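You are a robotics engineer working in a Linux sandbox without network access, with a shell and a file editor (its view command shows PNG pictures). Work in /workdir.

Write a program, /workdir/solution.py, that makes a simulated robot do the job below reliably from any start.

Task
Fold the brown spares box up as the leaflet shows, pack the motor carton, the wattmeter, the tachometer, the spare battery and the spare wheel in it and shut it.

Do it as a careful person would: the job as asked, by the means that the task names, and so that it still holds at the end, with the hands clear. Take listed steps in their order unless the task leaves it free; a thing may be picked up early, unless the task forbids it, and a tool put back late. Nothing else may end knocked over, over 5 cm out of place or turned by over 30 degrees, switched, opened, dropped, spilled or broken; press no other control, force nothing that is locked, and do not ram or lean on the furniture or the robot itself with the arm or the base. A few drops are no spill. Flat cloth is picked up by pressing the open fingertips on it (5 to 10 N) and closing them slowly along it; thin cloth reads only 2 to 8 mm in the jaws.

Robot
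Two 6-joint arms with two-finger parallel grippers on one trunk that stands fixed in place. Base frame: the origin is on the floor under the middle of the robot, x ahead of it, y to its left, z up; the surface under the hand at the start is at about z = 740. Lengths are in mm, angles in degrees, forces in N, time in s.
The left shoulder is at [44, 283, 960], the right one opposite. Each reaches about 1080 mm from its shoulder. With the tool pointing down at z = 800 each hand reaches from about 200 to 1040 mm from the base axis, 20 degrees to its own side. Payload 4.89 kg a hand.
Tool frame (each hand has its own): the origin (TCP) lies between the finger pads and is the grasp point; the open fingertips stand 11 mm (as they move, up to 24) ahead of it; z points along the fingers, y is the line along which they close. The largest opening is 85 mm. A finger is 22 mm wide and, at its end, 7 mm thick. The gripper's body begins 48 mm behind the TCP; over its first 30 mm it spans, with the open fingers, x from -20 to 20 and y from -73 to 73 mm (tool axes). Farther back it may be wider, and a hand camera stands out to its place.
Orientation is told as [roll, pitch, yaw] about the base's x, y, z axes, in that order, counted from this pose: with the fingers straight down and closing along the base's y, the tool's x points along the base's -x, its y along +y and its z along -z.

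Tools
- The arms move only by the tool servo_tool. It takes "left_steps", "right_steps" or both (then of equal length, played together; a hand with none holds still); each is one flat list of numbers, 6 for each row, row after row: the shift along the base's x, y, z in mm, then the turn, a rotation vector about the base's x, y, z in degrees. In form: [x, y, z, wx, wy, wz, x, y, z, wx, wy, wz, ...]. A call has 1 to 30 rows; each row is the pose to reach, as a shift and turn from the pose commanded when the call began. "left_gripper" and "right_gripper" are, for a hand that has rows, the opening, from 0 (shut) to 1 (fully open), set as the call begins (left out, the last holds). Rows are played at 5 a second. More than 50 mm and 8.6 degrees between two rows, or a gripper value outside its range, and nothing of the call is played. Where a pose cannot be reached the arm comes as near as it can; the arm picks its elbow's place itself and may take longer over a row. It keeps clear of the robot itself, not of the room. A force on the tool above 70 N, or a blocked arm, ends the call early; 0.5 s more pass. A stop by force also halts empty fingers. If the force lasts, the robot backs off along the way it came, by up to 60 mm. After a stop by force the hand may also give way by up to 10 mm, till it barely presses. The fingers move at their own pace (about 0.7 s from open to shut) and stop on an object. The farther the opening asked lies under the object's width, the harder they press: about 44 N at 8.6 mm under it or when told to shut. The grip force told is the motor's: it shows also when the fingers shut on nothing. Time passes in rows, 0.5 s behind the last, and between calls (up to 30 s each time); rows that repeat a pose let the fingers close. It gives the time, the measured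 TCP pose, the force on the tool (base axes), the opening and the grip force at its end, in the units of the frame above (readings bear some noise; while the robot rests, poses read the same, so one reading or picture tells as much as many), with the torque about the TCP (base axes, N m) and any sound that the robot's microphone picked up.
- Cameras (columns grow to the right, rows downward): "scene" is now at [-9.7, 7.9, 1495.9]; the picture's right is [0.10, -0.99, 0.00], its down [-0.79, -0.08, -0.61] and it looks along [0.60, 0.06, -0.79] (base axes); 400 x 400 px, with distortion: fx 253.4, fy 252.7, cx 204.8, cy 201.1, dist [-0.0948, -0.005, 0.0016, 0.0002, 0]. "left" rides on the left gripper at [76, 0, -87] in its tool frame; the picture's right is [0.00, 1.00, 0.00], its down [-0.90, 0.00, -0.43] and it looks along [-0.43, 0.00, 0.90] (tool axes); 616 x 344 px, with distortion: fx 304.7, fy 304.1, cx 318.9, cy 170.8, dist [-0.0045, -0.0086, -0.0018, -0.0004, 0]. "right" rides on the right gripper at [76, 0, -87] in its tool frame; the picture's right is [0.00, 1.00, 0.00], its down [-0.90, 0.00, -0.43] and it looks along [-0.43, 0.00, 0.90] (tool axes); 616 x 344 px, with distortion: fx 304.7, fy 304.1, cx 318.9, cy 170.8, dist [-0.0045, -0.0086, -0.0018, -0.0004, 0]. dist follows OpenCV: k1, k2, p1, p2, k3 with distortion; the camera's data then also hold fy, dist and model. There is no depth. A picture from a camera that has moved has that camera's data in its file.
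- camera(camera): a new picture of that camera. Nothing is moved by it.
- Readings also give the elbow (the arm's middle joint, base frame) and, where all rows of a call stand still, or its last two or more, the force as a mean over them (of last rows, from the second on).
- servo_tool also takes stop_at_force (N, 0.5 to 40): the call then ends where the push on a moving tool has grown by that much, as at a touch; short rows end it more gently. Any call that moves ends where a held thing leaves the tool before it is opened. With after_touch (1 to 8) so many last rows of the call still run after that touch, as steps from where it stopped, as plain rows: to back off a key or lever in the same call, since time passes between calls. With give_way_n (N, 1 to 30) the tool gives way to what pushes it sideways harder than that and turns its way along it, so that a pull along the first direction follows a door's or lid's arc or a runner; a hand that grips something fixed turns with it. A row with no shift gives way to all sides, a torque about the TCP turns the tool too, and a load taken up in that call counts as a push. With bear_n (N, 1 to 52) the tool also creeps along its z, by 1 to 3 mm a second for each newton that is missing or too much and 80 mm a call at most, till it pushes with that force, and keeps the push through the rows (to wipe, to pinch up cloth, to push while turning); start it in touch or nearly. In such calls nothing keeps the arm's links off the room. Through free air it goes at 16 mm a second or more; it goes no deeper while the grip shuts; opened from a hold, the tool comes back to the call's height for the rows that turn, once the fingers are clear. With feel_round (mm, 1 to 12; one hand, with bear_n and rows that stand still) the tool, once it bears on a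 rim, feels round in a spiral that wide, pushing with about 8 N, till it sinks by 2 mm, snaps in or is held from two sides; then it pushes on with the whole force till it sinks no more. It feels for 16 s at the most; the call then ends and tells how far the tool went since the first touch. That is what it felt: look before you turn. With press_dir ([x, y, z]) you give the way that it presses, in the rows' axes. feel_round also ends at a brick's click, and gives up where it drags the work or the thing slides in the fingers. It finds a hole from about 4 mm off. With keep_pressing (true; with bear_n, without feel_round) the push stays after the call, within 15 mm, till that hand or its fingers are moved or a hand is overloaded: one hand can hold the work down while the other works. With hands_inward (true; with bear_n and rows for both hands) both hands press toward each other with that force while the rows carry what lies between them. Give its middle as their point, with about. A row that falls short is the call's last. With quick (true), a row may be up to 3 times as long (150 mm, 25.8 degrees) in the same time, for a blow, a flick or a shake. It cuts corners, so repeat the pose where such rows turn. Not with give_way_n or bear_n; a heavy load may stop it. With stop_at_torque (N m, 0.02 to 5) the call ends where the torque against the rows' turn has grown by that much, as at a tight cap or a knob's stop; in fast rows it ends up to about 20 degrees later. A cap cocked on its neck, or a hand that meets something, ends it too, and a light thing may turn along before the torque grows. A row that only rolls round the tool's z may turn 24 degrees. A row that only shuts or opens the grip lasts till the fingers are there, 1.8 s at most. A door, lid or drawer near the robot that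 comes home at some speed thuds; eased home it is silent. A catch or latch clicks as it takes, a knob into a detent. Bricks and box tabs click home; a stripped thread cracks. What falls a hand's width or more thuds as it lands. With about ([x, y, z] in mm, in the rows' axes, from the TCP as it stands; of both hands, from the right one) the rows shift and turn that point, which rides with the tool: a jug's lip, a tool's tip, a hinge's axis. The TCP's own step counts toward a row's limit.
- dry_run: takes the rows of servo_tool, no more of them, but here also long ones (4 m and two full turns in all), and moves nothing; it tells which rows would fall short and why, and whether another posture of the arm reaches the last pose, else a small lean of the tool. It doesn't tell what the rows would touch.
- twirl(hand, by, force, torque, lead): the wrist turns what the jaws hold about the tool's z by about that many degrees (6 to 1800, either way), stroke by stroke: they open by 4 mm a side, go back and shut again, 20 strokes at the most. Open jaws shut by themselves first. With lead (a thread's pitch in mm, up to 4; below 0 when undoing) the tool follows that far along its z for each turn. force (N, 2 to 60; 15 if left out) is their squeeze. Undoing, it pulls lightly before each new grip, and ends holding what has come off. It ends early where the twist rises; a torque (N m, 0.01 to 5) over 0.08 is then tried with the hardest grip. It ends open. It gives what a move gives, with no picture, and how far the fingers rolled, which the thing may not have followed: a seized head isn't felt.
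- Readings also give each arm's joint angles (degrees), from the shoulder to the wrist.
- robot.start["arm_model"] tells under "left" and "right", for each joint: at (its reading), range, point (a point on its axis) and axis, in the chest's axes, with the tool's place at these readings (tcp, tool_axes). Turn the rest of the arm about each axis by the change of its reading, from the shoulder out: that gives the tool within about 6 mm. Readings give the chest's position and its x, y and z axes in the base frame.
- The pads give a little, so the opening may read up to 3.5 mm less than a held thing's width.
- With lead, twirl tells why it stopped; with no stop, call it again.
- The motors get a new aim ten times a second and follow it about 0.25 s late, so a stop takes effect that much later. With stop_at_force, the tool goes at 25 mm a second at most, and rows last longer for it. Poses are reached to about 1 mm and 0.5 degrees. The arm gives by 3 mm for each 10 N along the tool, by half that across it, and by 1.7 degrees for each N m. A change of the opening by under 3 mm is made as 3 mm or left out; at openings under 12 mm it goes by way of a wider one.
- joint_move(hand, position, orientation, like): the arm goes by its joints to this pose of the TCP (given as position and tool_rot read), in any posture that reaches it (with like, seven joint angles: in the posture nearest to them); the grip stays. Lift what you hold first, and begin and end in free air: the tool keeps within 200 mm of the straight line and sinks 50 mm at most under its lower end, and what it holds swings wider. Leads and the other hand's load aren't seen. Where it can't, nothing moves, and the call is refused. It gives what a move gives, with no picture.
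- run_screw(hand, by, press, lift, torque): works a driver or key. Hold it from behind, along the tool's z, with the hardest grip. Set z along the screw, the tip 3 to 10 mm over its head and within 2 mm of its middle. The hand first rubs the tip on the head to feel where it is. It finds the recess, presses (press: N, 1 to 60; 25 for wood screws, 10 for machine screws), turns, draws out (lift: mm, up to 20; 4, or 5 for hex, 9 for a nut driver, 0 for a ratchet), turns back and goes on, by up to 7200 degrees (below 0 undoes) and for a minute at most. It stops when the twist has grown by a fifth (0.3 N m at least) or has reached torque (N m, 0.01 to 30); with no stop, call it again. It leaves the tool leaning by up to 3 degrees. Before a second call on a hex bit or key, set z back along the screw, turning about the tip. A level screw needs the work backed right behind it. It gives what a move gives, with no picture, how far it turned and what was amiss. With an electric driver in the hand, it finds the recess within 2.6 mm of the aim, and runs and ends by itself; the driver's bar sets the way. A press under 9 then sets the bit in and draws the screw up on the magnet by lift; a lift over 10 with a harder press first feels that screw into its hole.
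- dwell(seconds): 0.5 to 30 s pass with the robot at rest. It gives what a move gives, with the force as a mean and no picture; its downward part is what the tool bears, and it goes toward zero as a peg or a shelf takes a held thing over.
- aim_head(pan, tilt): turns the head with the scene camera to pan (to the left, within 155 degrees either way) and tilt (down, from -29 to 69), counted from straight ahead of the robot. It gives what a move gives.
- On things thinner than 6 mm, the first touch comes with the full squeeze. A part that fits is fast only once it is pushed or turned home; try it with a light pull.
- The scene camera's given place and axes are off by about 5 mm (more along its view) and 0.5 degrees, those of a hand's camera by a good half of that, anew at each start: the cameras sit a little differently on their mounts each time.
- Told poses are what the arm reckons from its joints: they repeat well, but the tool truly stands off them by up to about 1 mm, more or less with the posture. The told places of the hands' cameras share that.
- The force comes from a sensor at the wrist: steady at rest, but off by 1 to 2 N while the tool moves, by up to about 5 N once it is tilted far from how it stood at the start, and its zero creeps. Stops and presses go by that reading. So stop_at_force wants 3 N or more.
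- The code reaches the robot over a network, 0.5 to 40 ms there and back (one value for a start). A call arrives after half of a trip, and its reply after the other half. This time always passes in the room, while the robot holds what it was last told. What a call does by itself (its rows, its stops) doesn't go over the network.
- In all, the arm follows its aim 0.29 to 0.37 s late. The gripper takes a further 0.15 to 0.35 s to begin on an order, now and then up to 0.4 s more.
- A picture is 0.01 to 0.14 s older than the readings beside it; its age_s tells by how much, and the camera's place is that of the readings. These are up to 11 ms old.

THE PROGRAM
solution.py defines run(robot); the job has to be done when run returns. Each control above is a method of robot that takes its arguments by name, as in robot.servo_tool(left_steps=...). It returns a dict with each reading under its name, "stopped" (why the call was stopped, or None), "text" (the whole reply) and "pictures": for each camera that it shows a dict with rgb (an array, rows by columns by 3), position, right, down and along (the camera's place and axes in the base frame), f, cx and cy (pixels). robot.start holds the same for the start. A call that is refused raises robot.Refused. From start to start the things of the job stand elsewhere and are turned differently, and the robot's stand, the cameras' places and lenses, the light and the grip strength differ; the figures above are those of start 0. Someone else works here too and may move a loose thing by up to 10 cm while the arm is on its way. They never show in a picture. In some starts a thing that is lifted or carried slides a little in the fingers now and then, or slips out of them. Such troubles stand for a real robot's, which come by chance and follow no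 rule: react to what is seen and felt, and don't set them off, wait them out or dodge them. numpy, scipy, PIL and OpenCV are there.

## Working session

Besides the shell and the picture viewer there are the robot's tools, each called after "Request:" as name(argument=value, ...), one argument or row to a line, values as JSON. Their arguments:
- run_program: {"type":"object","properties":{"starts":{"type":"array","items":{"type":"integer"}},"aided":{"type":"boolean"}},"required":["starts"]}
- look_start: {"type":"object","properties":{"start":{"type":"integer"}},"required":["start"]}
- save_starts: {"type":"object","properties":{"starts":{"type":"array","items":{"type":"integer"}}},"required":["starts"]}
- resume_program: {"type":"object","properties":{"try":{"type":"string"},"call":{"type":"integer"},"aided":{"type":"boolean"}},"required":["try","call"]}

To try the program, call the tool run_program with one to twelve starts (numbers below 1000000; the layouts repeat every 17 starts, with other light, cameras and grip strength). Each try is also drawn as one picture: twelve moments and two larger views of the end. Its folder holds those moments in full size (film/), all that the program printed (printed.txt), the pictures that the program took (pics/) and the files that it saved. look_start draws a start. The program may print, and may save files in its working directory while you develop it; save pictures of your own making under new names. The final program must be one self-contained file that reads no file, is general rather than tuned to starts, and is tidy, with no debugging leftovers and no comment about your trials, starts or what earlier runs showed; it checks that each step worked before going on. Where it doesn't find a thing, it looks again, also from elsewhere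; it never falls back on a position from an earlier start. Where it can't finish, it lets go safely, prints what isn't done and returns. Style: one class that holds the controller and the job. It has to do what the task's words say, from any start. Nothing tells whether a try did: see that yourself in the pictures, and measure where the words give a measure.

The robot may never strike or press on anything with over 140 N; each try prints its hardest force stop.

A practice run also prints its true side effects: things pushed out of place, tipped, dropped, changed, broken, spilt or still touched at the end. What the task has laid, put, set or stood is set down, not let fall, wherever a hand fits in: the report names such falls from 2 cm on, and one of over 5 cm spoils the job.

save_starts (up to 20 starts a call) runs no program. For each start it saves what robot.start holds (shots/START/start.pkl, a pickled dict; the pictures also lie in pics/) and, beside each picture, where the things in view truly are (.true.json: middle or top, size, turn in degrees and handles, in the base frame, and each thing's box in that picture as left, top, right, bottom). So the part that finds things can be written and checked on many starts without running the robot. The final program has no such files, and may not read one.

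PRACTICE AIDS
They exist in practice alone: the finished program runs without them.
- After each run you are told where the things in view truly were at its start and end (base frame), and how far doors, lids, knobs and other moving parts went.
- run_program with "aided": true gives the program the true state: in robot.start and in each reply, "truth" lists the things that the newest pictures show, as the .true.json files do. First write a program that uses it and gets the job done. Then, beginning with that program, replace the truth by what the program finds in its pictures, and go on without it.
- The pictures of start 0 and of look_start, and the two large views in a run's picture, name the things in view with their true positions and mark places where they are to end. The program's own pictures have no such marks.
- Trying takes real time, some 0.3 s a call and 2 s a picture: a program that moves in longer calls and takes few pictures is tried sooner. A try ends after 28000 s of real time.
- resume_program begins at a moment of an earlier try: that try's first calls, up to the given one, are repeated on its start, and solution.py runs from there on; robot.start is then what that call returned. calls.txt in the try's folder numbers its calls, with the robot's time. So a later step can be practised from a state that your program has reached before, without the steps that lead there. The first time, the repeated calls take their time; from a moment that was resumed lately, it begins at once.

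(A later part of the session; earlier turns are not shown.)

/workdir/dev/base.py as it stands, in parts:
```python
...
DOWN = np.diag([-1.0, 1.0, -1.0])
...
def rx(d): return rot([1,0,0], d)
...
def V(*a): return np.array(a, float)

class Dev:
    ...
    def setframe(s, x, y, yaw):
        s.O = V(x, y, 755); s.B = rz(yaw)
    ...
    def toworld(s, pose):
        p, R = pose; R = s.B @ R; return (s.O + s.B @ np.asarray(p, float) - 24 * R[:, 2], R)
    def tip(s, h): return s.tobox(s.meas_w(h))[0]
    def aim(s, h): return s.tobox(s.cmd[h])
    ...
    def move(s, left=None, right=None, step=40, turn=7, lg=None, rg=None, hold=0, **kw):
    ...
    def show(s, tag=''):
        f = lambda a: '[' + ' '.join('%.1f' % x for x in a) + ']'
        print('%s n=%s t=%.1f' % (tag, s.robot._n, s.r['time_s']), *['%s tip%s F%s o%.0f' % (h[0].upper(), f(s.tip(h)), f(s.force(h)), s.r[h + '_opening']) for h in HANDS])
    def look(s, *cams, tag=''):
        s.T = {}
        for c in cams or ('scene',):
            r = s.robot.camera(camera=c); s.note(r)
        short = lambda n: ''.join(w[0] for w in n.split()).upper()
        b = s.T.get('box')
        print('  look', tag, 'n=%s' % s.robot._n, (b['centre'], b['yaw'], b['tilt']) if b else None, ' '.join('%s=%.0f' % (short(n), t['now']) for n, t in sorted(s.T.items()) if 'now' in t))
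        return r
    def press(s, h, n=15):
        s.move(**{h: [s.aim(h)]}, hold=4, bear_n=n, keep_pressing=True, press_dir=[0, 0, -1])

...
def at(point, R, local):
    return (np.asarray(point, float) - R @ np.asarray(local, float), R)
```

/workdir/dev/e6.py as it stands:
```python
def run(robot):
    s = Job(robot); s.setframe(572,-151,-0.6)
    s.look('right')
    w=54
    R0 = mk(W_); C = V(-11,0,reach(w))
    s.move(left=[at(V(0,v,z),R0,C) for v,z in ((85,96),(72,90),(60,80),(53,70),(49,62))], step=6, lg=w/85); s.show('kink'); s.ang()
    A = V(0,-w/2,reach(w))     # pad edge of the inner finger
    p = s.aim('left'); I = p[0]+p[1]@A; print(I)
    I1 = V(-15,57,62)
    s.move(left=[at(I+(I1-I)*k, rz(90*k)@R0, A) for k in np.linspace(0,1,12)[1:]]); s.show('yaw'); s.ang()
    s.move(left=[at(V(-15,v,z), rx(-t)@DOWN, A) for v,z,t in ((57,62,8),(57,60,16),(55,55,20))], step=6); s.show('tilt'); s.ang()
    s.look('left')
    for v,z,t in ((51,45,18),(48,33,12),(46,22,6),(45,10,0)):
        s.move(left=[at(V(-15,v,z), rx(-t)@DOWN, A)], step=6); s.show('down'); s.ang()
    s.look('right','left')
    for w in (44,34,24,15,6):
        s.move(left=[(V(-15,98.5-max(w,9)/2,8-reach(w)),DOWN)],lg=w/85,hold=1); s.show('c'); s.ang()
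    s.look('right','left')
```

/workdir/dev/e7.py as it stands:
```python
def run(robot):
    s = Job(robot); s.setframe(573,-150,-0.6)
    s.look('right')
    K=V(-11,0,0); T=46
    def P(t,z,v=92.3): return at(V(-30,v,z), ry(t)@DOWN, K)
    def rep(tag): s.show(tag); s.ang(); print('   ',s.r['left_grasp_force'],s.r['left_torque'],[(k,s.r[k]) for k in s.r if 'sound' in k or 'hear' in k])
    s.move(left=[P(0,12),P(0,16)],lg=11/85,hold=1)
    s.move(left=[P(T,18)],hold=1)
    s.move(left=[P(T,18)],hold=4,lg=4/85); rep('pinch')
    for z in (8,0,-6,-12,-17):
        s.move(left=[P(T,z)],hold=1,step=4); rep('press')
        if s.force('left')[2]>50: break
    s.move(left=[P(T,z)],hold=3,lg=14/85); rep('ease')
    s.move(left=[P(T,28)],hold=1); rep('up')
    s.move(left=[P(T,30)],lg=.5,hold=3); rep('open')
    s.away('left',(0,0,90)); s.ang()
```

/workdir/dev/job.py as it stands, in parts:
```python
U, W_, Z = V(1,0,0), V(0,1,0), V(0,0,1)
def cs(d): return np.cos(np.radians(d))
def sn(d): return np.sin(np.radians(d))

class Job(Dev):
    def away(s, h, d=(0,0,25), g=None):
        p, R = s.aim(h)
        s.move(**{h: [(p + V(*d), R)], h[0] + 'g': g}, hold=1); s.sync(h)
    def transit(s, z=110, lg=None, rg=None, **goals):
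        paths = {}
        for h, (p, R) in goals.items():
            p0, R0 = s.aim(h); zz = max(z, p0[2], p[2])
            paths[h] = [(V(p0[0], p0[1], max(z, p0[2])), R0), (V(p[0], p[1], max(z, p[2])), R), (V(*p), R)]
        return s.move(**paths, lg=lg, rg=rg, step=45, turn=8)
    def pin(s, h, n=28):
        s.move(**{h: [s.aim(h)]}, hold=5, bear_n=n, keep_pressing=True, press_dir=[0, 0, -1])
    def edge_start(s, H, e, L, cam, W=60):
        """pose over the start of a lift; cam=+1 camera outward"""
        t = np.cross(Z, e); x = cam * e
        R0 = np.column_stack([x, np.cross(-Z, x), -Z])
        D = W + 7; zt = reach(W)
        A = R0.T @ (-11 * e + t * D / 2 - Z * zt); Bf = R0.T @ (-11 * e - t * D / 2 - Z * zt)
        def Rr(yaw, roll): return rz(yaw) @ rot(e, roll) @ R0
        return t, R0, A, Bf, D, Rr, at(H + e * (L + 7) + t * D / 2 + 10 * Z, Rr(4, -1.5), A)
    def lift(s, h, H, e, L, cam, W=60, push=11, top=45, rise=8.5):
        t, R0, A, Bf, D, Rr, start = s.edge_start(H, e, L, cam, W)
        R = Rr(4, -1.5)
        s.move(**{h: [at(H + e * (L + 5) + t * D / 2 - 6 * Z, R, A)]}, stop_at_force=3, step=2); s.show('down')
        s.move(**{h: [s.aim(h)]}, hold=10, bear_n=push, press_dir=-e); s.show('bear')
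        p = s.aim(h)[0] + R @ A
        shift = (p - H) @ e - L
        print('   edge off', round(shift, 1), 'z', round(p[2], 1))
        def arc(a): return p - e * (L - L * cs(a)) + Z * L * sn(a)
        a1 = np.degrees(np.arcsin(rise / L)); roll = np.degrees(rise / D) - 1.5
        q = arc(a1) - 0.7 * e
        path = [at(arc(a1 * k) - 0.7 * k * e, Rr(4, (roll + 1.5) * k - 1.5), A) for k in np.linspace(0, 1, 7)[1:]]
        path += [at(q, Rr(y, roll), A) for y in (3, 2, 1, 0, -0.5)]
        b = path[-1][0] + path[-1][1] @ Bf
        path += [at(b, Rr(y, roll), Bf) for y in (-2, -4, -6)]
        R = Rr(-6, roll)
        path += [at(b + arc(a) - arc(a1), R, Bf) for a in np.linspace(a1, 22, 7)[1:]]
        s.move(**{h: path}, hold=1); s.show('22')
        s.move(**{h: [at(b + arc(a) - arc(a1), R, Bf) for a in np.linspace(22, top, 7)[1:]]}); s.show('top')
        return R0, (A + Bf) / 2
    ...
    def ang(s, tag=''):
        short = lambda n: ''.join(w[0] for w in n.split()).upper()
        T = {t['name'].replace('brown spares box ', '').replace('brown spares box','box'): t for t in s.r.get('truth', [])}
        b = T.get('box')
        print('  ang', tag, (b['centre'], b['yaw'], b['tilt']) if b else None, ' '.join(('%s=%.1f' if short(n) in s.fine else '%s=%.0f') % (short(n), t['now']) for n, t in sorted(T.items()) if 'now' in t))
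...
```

```bash
cd /workdir
tail -3 runs/026_start1/calls.txt
python3 - <<'EOF'
import json,glob,numpy as np
seen={}
for k in range(17):
    T={}
    for f in glob.glob(f'/workdir/shots/{k}/pics/*.true.json'):
        for t in json.load(open(f))['things']: T[t['name'].replace('brown spares box ','')]=t
    b=T.get('brown spares box'); bd=T.get('packing board')
    if not b: print(k,'no box'); continue
    a=np.radians(b['yaw']+180); R=np.array([[np.cos(a),-np.sin(a)],[np.sin(a),np.cos(a)]])
    loc=lambda p: np.round(R.T@(np.array(p[:2])-b['centre'][:2]),0)
    print(k,b['centre'][:2],(b['yaw']+360)%360-180,'board',loc(bd['centre']) if bd else None,' '.join('%s%s'%(n,loc(T[n]['pivot'])) for n in ('lid','lid flap','inner wall','left lid wing') if n in T), 'bat',loc(T['spare battery']['centre']) if 'spare battery' in T else None)
EOF
python3 - <<'EOF'
s=open('/workdir/dev/job.py').read()
s=s.replace("top=45, rise=8.5):","top=45, rise=8.5, tuck=0):")
s=s.replace("def arc(a): return p - e * (L - L * cs(a)) + Z * L * sn(a)","def arc(a): return p - e * (L - L * cs(a) + tuck * min(1, a / 15)) + Z * L * sn(a)")
open('/workdir/dev/job.py','w').write(s)
EOF
cat > dev/e8.py <<'EOF'
def run(robot):
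    s = Job(robot); s.setframe(573,-150,-0.6)
    s.cmd['right']=s.toworld((s.tip('right'),rx(20)@DOWN))
    s.away('right',(0,-15,80))
    H=V(0,-96.5,0); L=284.5
    s.transit(left=(V(0,-20,12),rx(-20)@DOWN), right=s.edge_start(H,-W_,L,1,60)[-1], lg=0, rg=60/85)
    s.pin('left',25); s.look('right')
    R0,C=s.lift('right',H,-W_,L,1,60,push=6,tuck=3); s.ang()
    def arc(a,r=L-3,ov=20): return at(H-W_*(r*cs(a)+1.5)+Z*(r*sn(a)-ov),R0,C)
    s.move(right=[arc(a) for a in (50,60,70,80,90,94)],step=25,hold=2); s.show('up'); s.look('scene')
    s.move(right=[arc(a) for a in (80,70,60,50,40,33)],step=30); s.show('back'); s.ang()
    s.look('scene')
EOF
cat dev/base.py dev/job.py dev/e8.py > solution.py
```

```text
85 185.7 s servo_tool
86 187.2 s servo_tool
87 188.6 s servo_tool
0 [604.0, -151.0] 6.0 board [29. -7.] lid[   1. -150.] bat [235. 289.]
1 [640.0, -114.0] -1.0 board [ -4. -41.]  bat [ 92. 244.]
2 [735.0, -49.0] 1.0 board [ -5. -42.] lid[   0. -149.] bat [160. 280.]
3 [687.0, -125.0] 1.0 board [ -5. -42.] lid[  -1. -150.] bat [163. 253.]
4 [696.0, -43.0] 0.0 board [ -5. -42.] lid[   1. -150.] bat [175. 234.]
5 [677.0, 57.0] 0.0 board [ -6. -42.] lid[  -2. -150.] left lid wing[  85. -242.] bat [150. 229.]
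6 [735.0, 26.0] 0.0 board [ -5. -41.] lid[  -1. -149.] bat [ 89. 262.]
7 [743.0, -117.0] 0.0 board [ -5. -42.] inner wall[  0. 156.] bat [ 62. 258.]
8 [639.0, -103.0] -2.0 board [ -5. -42.] inner wall[ -1. 156.] bat [109. 244.]
9 [685.0, -108.0] -2.0 board [ -6. -42.] lid[   0. -150.] bat [156. 249.]
10 [639.0, -99.0] 1.0 board [ -5. -42.] lid[  -1. -150.] left lid wing[  86. -243.] bat [ 66. 258.]
11 [744.0, -6.0] 1.0 board [ -5. -42.] lid[  -1. -149.] bat [ 72. 256.]
12 [685.0, -106.0] 1.0 board [ -5. -42.] lid[   1. -150.] bat [114. 283.]
13 [784.0, -20.0] 1.0 board [ -5. -41.] lid[   0. -149.] bat [151. 261.]
14 [628.0, -81.0] 0.0 board [ -5. -42.] lid[   1. -150.] left lid wing[  88. -241.] bat [192. 255.]
15 [688.0, -113.0] 0.0 board [ -5. -42.] lid[  -1. -149.] bat [159. 250.]
16 [470.0, -579.0] -45.0 board [ -5. -42.] lid[   0. -150.] bat [146. 209.]
```

Request:
resume_program(
  try="026_start1",
  call=87,
  aided=true,
)

```text
start 1: the program ran to its end; ended at 214 s after 12 calls; force stops 0; side effects: order box is still touched; picture: runs/027_start1/film.png
truly, at the start (base frame, mm): brown spares box middle [640.0, -114.0, 756.0], turned 179.0 degrees; motor carton middle [733.0, 239.0, 766.0], turned -91.0 degrees; brown spares box inside top [640.0, -115.0, 758.0], turned 179.0 degrees; wattmeter middle [643.0, 240.0, 765.0], turned -91.0 degrees; tachometer middle [553.0, 240.0, 765.0], turned -91.0 degrees; spare battery middle [736.0, 128.0, 766.0], turned -178.0 degrees; spare wheel middle [562.0, 142.0, 763.0], turned -91.0 degrees; brown spares box right side middle [522.0, -113.0, 756.0], turned to 0.0 degrees (shut 90.0, open 0.0); brown spares box right back ear middle [521.0, -235.0, 756.0], turned to 0.0 degrees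 (shut 90.0, open 0.0); packing board middle [635.0, -155.0, 747.0], turned -91.0 degrees; brown spares box back wall middle [639.0, -237.0, 756.0], turned to -0.0 degrees (shut 90.0, open 0.0); brown spares box right front ear middle [523.0, 10.0, 756.0], turned to -0.0 degrees (shut 90.0, open 0.0); brown spares box front wall middle [641.0, 10.0, 756.0], turned to -0.0 degrees (shut 90.0, open 0.0); brown spares box right lid wing middle [530.0, -358.0, 756.0], turned to 0.0 degrees (shut 90.0, open 0.0); brown spares box wall top middle [641.0, 39.0, 756.0], turned to -0.0 degrees (shut 90.0, open 0.0); brown spares box left side middle [758.0, -115.0, 756.0], turned to 0.0 degrees (shut 90.0, open 0.0)
truly, at the end (base frame, mm): brown spares box middle [574.0, -150.0, 756.0], turned 180.0 degrees; brown spares box inside top [574.0, -152.0, 758.0], turned 180.0 degrees; spare wheel middle [563.0, 142.0, 763.0], turned -91.0 degrees; packing board middle [635.0, -156.0, 747.0], turned -91.0 degrees; brown spares box left side middle [666.0, -151.0, 783.0], turned to 89.1 degrees (shut 90.0, open 0.0); brown spares box right side middle [482.0, -150.0, 783.0], turned to 89.1 degrees (shut 90.0, open 0.0); brown spares box lid flap middle [572.0, -499.0, 807.0], turned to 1.1 degrees (shut 90.0, open 0.0); brown spares box inner wall middle [575.0, -61.0, 784.0], turned to 92.4 degrees (shut 90.0, open 0.0); brown spares box left back ear middle [636.0, -247.0, 783.0], turned to 84.2 degrees (shut 90.0, open 0.0); brown spares box right back ear middle [511.0, -247.0, 783.0], turned to 82.8 degrees (shut 90.0, open 0.0); brown spares box front wall middle [575.0, -54.0, 783.0], turned to 89.5 degrees (shut 90.0, open 0.0); brown spares box wall top middle [575.0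, -57.0, 810.0], turned to 86.8 degrees (shut 90.0, open 0.0); brown spares box back wall middle [573.0, -274.0, 757.0], turned to 1.7 degrees (shut 90.0, open 0.0); brown spares box right front ear middle [512.0, -57.0, 783.0], turned to 89.6 degrees (shut 90.0, open 0.0); brown spares box lid middle [572.0, -389.0, 780.0], turned to 12.1 degrees (shut 90.0, open 0.0); brown spares box right lid wing middle [464.0, -392.0, 781.0], turned to -0.0 degrees (shut 90.0, open 0.0)
truly, parts that move: brown spares box right side turns from 90 (shut) to 0 (open) degrees: 0 at the start, 0 to 89.2 on the way, 89.1 at the end; brown spares box right back ear turns from 90 (shut) to 0 (open) degrees: 0 at the start, 0 to 82.9 on the way, 82.8 at the end; brown spares box back wall turns from 90 (shut) to 0 (open) degrees: -0 at the start, -0 to 21.8 on the way, 1.7 at the end; brown spares box right front ear turns from 90 (shut) to 0 (open) degrees: -0 at the start, -0 to 90.1 on the way, 89.6 at the end; brown spares box front wall turns from 90 (shut) to 0 (open) degrees: -0 at the start, -0 to 90.5 on the way, 89.5 at the end; brown spares box right lid wing turns from 90 (shut) to 0 (open) degrees: 0 at the start, 0 to 0 on the way, -0 at the end; brown spares box wall top turns from 90 (shut) to 0 (open) degrees: -0 at the start, -0 to 88 on the way, 86.8 at the end; brown spares box left side turns from 90 (shut) to 0 (open) degrees: 0 at the start, 0 to 89.2 on the way, 89.1 at the end
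  look  n=5 ([573.0, -150.0, 756.0], 179.0, 0) BW=0 FW=90 IW=92 LBE=84 LS=89 LF=0 RS=89 WT=87
   # ['stopped in row 8 (right hand): the force on the tool changed']
down n=6 t=198.1 L tip[0.1 -20.6 3.7] F[-6.6 3.4 25.7] o0 R tip[0.3 -400.0 -4.8] F[-0.9 0.4 1.5] o60
bear n=7 t=200.9 L tip[0.2 -20.7 3.7] F[-6.5 3.5 26.0] o0 R tip[0.7 -390.9 -4.7] F[-0.5 -4.1 0.8] o60
   edge off -3.6 z -0.5
22 n=8 t=205.8 L tip[0.5 -20.7 3.7] F[-5.3 3.7 25.8] o0 R tip[-0.5 -367.3 98.5] F[0.3 -6.3 1.3] o60
top n=9 t=207.6 L tip[0.6 -20.7 3.7] F[-5.1 3.0 25.2] o0 R tip[-0.9 -302.9 192.3] F[0.9 -0.6 -1.1] o60
  ang  ([574.0, -150.0, 756.0], 180.0, 0) BW=22 FW=89.5 IW=92.4 LBE=84 LS=89.1 LF=4 RS=89.1 WT=86.9
up n=10 t=210.9 L tip[0.8 -20.9 3.7] F[-4.6 2.7 25.2] o0 R tip[0.1 -88.4 255.6] F[-0.5 0.4 0.1] o60
  look  n=11 ([574.0, -150.0, 756.0], 180.0, 0) BW=2 FW=90 IW=92 LBE=84 LLW=0 LS=89 L=12 LF=1 RFE=90 RLW=-0 RS=89 WT=87
back n=12 t=214.2 L tip[0.9 -21.0 3.7] F[-4.3 2.6 25.3] o0 R tip[0.0 -343.7 128.3] F[0.1 0.6 -0.3] o60
  ang  ([574.0, -150.0, 756.0], 180.0, 0) BW=2 FW=89.5 IW=92.4 LBE=84 LLW=0 LS=89.1 L=12 LF=1 RFE=90 RLW=-0 RS=89.1 WT=86.8
  look  n=13 ([574.0, -150.0, 756.0], 180.0, 0) BW=2 FW=90 IW=92 LBE=84 LLW=0 LS=89 L=12 LF=1 RFE=90 RLW=-0 RS=89 WT=87
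```

```bash
cd /workdir && python3 - <<'EOF'
s=open('/workdir/dev/job.py').read()
s=s.replace("""        path += [at(b + arc(a) - arc(a1), R, Bf) for a in np.linspace(a1, 22, 7)[1:]]
        s.move(**{h: path}, hold=1); s.show('22')
""","""        path += [at(b + arc(a) - arc(a1), R, Bf) for a in np.linspace(a1, min(22, top), 7)[1:]]
        s.move(**{h: path}, hold=1); s.show('22')
        if top <= 22: return R0, (A + Bf) / 2
""")
open('/workdir/dev/job.py','w').write(s)
EOF
cat > dev/e8.py <<'EOF'
def run(robot):
    s = Job(robot); s.setframe(573,-150,-0.6)
    s.cmd['right']=s.toworld((s.tip('right'),rx(20)@DOWN))
    s.away('right',(0,-15,80))
    H=V(0,-96.5,0); L=284.5
    s.transit(left=(V(0,-20,12),rx(-20)@DOWN), right=s.edge_start(H,-W_,L,-1,60)[-1], lg=0, rg=60/85)
    s.pin('left',25); s.look('right')
    R0,C=s.lift('right',H,-W_,L,-1,60,push=5,top=6); s.ang()
    p,R=s.aim('right'); E=p+R@C+V(0,0,10); print(E)
    def P(a,t,ov,r=L-1.5): return at(H-W_*r*cs(a)+Z*r*sn(a), rx(t)@R0, C-V(0,0,ov))
    s.move(right=[P(7,15,11),P(8,30,12),P(9,50,13),P(11,50,22)],step=10); s.show('under'); s.ang()
    s.look('scene')
    s.move(right=[P(a,50,24) for a in (20,30,40)],step=25); s.show('40'); s.ang()
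    s.move(right=[P(a,t,24) for a,t in ((50,45),(60,38),(70,30),(80,22),(90,15),(95,12))],step=25,hold=2); s.show('up'); s.ang()
    s.move(right=[P(a,t,24) for a,t in ((80,15),(65,20),(50,25),(35,25))],step=35,rg=0); s.show('back'); s.ang()
    s.look('scene')
EOF
cat dev/base.py dev/job.py dev/e8.py > solution.py
```

```text
(no output)
```

Request:
resume_program(
  try="026_start1",
  call=87,
  aided=true,
)

```text
start 1: the program ran to its end; ended at 219 s after 13 calls; force stops 0; side effects: order box is still touched; picture: runs/028_start1/film.png
truly, at the start (base frame, mm): brown spares box middle [640.0, -114.0, 756.0], turned 179.0 degrees; motor carton middle [733.0, 239.0, 766.0], turned -91.0 degrees; brown spares box inside top [640.0, -115.0, 758.0], turned 179.0 degrees; wattmeter middle [643.0, 240.0, 765.0], turned -91.0 degrees; tachometer middle [553.0, 240.0, 765.0], turned -91.0 degrees; spare battery middle [736.0, 128.0, 766.0], turned -178.0 degrees; spare wheel middle [562.0, 142.0, 763.0], turned -91.0 degrees; brown spares box right side middle [522.0, -113.0, 756.0], turned to 0.0 degrees (shut 90.0, open 0.0); brown spares box right back ear middle [521.0, -235.0, 756.0], turned to 0.0 degrees (shut 90.0, open 0.0); packing board middle [635.0, -155.0, 747.0], turned -91.0 degrees; brown spares box back wall middle [639.0, -237.0, 756.0], turned to -0.0 degrees (shut 90.0, open 0.0); brown spares box right front ear middle [523.0, 10.0, 756.0], turned to -0.0 degrees (shut 90.0, open 0.0); brown spares box front wall middle [641.0, 10.0, 756.0], turned to -0.0 degrees (shut 90.0, open 0.0); brown spares box right lid wing middle [530.0, -358.0, 756.0], turned to 0.0 degrees (shut 90.0, open 0.0); brown spares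 box wall top middle [641.0, 39.0, 756.0], turned to -0.0 degrees (shut 90.0, open 0.0); brown spares box left side middle [758.0, -115.0, 756.0], turned to 0.0 degrees (shut 90.0, open 0.0)
truly, at the end (base frame, mm): brown spares box middle [574.0, -151.0, 756.0], turned 180.0 degrees; spare wheel middle [563.0, 142.0, 763.0], turned -91.0 degrees; packing board middle [635.0, -156.0, 747.0], turned -91.0 degrees; brown spares box left side middle [666.0, -151.0, 783.0], turned to 89.1 degrees (shut 90.0, open 0.0); brown spares box right side middle [482.0, -150.0, 783.0], turned to 89.1 degrees (shut 90.0, open 0.0); brown spares box inner wall middle [575.0, -61.0, 784.0], turned to 92.4 degrees (shut 90.0, open 0.0); brown spares box left back ear middle [636.0, -247.0, 783.0], turned to 84.1 degrees (shut 90.0, open 0.0); brown spares box right back ear middle [511.0, -247.0, 783.0], turned to 82.8 degrees (shut 90.0, open 0.0); brown spares box front wall middle [575.0, -54.0, 783.0], turned to 89.5 degrees (shut 90.0, open 0.0); brown spares box wall top middle [575.0, -57.0, 810.0], turned to 86.8 degrees (shut 90.0, open 0.0); brown spares box back wall middle [573.0, -274.0, 756.0], turned to 0.2 degrees (shut 90.0, open 0.0); brown spares box lid flap middle [571.0, -505.0, 756.0], turned to 0.0 degrees (shut 90.0, open 0.0); brown spares box lid middle [572.0, -392.0, 757.0], turned to -0.2 degrees (shut 90.0, open 0.0); brown spares box right lid wing middle [464.0, -395.0, 757.0], turned to -0.0 degrees (shut 90.0, open 0.0); brown spares box left lid wing middle [680.0, -396.0, 757.0], turned to 0.0 degrees (shut 90.0, open 0.0); spares box leaflet middle [954.0, -128.0, 873.0], turned -84.0 degrees
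truly, parts that move: brown spares box right side turns from 90 (shut) to 0 (open) degrees: 0 at the start, 0 to 89.2 on the way, 89.1 at the end; brown spares box right back ear turns from 90 (shut) to 0 (open) degrees: 0 at the start, 0 to 82.8 on the way, 82.8 at the end; brown spares box back wall turns from 90 (shut) to 0 (open) degrees: -0 at the start, -0 to 0.2 on the way, 0.2 at the end; brown spares box right front ear turns from 90 (shut) to 0 (open) degrees: -0 at the start, -0 to 89.6 on the way, 89.6 at the end; brown spares box front wall turns from 90 (shut) to 0 (open) degrees: -0 at the start, -0 to 89.5 on the way, 89.5 at the end; brown spares box right lid wing turns from 90 (shut) to 0 (open) degrees: 0 at the start, 0 to 0 on the way, -0 at the end; brown spares box wall top turns from 90 (shut) to 0 (open) degrees: -0 at the start, -0 to 86.9 on the way, 86.8 at the end; brown spares box left side turns from 90 (shut) to 0 (open) degrees: 0 at the start, 0 to 89.2 on the way, 89.1 at the end
  look  n=5 ([573.0, -150.0, 756.0], 179.0, 0) BW=0 FW=90 IW=92 LLW=0 LS=89 L=-0 LF=0 RBE=83 RLW=-0 RS=89 WT=87
   # ['stopped in row 9 (right hand): the force on the tool changed']
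down n=6 t=199.0 L tip[0.2 -20.7 3.7] F[-6.2 3.1 25.7] o0 R tip[0.2 -399.7 -4.5] F[0.9 0.5 -0.9] o60
bear n=7 t=201.9 L tip[0.4 -20.8 3.7] F[-5.9 3.0 25.8] o0 R tip[0.7 -391.5 -4.7] F[-1.1 -1.1 1.8] o60
   edge off -3.0 z -0.5
22 n=8 t=206.8 L tip[0.6 -20.8 3.7] F[-5.4 2.8 26.0] o0 R tip[-0.9 -389.5 20.4] F[-0.4 0.2 -0.1] o60
  ang  ([574.0, -150.0, 756.0], 180.0, 0) BW=0 FW=89.5 IW=92.4 LLW=0 LS=89.1 L=-0 LF=0 RBE=83 RLW=-0 RS=89.1 WT=86.9
[-6.68791219e-02 -3.78676887e+02  3.58876708e+01]
under n=9 t=209.6 L tip[0.6 -21.1 3.8] F[-5.0 2.7 25.9] o0 R tip[-0.0 -360.4 27.6] F[-2.3 -0.5 -0.4] o60
  ang  ([574.0, -150.0, 756.0], 180.0, 0) BW=0 FW=89.5 IW=92.4 LLW=0 LS=89.1 L=-0 LF=0 RBE=83 RLW=-0 RS=89.1 WT=86.9
  look  n=10 ([574.0, -150.0, 756.0], 180.0, 0) BW=0 FW=90 IW=92 LBE=84 LLW=0 LS=89 L=-0 LF=0 RBE=83 RLW=-0 RS=89 WT=87
40 n=11 t=212.4 L tip[0.9 -21.2 3.8] F[-4.8 2.6 25.9] o0 R tip[0.5 -298.2 154.1] F[-2.0 -0.6 -0.5] o60
  ang  ([574.0, -151.0, 756.0], 180.0, 0) BW=0 FW=89.5 IW=92.4 LBE=84 LLW=0 LS=89.1 L=-0 LF=0 RBE=83 RLW=-0 RS=89.1 WT=86.8
up n=12 t=215.6 L tip[1.0 -21.2 3.8] F[-4.1 1.9 25.6] o0 R tip[0.6 -76.1 250.1] F[-0.8 -0.3 -0.3] o60
  ang  ([574.0, -151.0, 756.0], 180.0, 0) BW=0 FW=89.5 IW=92.4 LBE=84 LLW=0 LS=89.1 L=-0 LF=0 RBE=83 RLW=-0 RS=89.1 WT=86.8
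back n=13 t=218.7 L tip[1.1 -21.3 3.8] F[-4.3 2.5 25.8] o0 R tip[0.2 -326.0 130.3] F[-0.6 -0.3 -0.6] o0
  ang  ([574.0, -151.0, 756.0], 180.0, 0) BW=0 FW=89.5 IW=92.4 LBE=84 LLW=0 LS=89.1 L=-0 LF=0 RBE=83 RLW=-0 RS=89.1 WT=86.8
  look  n=14 ([574.0, -151.0, 756.0], 180.0, 0) BW=0 FW=90 IW=92 LBE=84 LLW=0 LS=89 L=-0 LF=0 RBE=83 RLW=-0 RS=89 WT=87
```

```bash
cd /workdir && cat dev/base.py
```

```text
import time
import numpy as np
import cv2
from scipy.spatial.transform import Rotation as Rot

DOWN = np.diag([-1.0, 1.0, -1.0])
HANDS = ("left", "right")

def rot(axis, deg):
    a = np.asarray(axis, float)
    return Rot.from_rotvec(a / np.linalg.norm(a) * deg, degrees=True).as_matrix()
def rx(d): return rot([1,0,0], d)
def ry(d): return rot([0,1,0], d)
def rz(d): return rot([0,0,1], d)
def rotvec(R): return Rot.from_matrix(R).as_rotvec(degrees=True)
def V(*a): return np.array(a, float)

class Dev:
    """poses are (tip point, R) in the box frame; tip = TCP + 24 along z"""
    def __init__(s, robot):
        s.robot = robot; s.r = robot.start; s.t0=time.time()
        s.cmd = {h: s.meas_w(h) for h in HANDS}
        s.O = V(0,0,0); s.B = np.eye(3); s.T = {}
        s.note(robot.start)
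    def note(s, r):
        for t in r.get('truth', []) or []:
            s.T[t['name'].replace('brown spares box ', '').replace('brown spares box','box')] = t
    def setframe(s, x, y, yaw):
        s.O = V(x, y, 755); s.B = rz(yaw)
    def frame_truth(s):
        b = s.T['box']; s.setframe(b['centre'][0], b['centre'][1], b['yaw'] + 180)
    def meas_w(s, h):
        return (np.array(s.r[h + '_position'], float), Rot.from_euler('xyz', s.r[h + '_tool_rot'], degrees=True).as_matrix() @ DOWN)
    def tobox(s, pose):
        p, R = pose; return (s.B.T @ (p + 24 * R[:, 2] - s.O), s.B.T @ R)
    def toworld(s, pose):
        p, R = pose; R = s.B @ R; return (s.O + s.B @ np.asarray(p, float) - 24 * R[:, 2], R)
    def tip(s, h): return s.tobox(s.meas_w(h))[0]
    def aim(s, h): return s.tobox(s.cmd[h])
    def force(s, h): return s.B.T @ np.array(s.r[h + '_contact_force'])
    def sync(s, h): s.cmd[h] = s.meas_w(h)
    def move(s, left=None, right=None, step=40, turn=7, lg=None, rg=None, hold=0, **kw):
        paths = {h: [s.aim(h)] + [(np.asarray(p, float), R) for p, R in w] for h, w in (('left', left), ('right', right)) if w is not None}
        n = max(len(w) for w in paths.values())
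        for w in paths.values(): w += [w[-1]] * (n - len(w))
        out = {h: [] for h in paths}
        for i in range(1, n):
            k = 1
            for w in paths.values():
                a, b = w[i - 1], w[i]
                k = max(k, np.linalg.norm(b[0] - a[0]) / step, np.linalg.norm(rotvec(b[1] @ a[1].T)) / turn)
            k = int(np.ceil(k - 1e-6))
            for h, w in paths.items():
                a, b = w[i - 1], w[i]; rv = rotvec(b[1] @ a[1].T)
                for j in range(1, k + 1):
                    out[h].append(s.toworld((a[0] + (b[0] - a[0]) * j / k, Rot.from_rotvec(rv * j / k, degrees=True).as_matrix() @ a[1])))
        for h in out: out[h] += [out[h][-1]] * hold
        n = len(next(iter(out.values())))
        if 'press_dir' in kw: kw['press_dir'] = [float(x) for x in s.B @ np.array(kw['press_dir'], float)]
        for i in range(0, n, 30):
            args = dict(kw)
            for h in out:
                p0, R0 = s.cmd[h]
                args[h + '_steps'] = [round(float(x), 3) for p, R in out[h][i:i + 30] for x in (*(p - p0), *rotvec(R @ R0.T))]
                g = lg if h == 'left' else rg
                if g is not None: args[h + '_gripper'] = float(g)
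            s.r = s.robot.servo_tool(**args); s.note(s.r)
            for h in out: s.cmd[h] = out[h][i:i + 30][-1]
            if s.r['stopped'] or 'bear_n' in kw:
                for h in out: s.cmd[h] = (s.meas_w(h)[0], s.cmd[h][1])
            extra = [l for l in s.r['text'].split('\n') if not any(l.startswith(x) for x in ('time_s', 'left_', 'right_', 'chest', 'head', 'left joints', 'right joints','truth'))]
            extra = [l[:60] if l.startswith('stopped') else l for l in extra]
            if extra: print('   #', extra)
            if s.r['stopped']: break
        return s.r['stopped']
    def show(s, tag=''):
        f = lambda a: '[' + ' '.join('%.1f' % x for x in a) + ']'
        print('%s n=%s t=%.1f' % (tag, s.robot._n, s.r['time_s']), *['%s tip%s F%s o%.0f' % (h[0].upper(), f(s.tip(h)), f(s.force(h)), s.r[h + '_opening']) for h in HANDS])
    def look(s, *cams, tag=''):
        s.T = {}
        for c in cams or ('scene',):
            r = s.robot.camera(camera=c); s.note(r)
        short = lambda n: ''.join(w[0] for w in n.split()).upper()
        b = s.T.get('box')
        print('  look', tag, 'n=%s' % s.robot._n, (b['centre'], b['yaw'], b['tilt']) if b else None, ' '.join('%s=%.0f' % (short(n), t['now']) for n, t in sorted(s.T.items()) if 'now' in t))
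        return r
    def press(s, h, n=15):
        s.move(**{h: [s.aim(h)]}, hold=4, bear_n=n, keep_pressing=True, press_dir=[0, 0, -1])

def reach(w): return -57.2 + np.sqrt(57.5**2 - (w / 2 - 5.7)**2)
def at(point, R, local):
    return (np.asarray(point, float) - R @ np.asarray(local, float), R)
```

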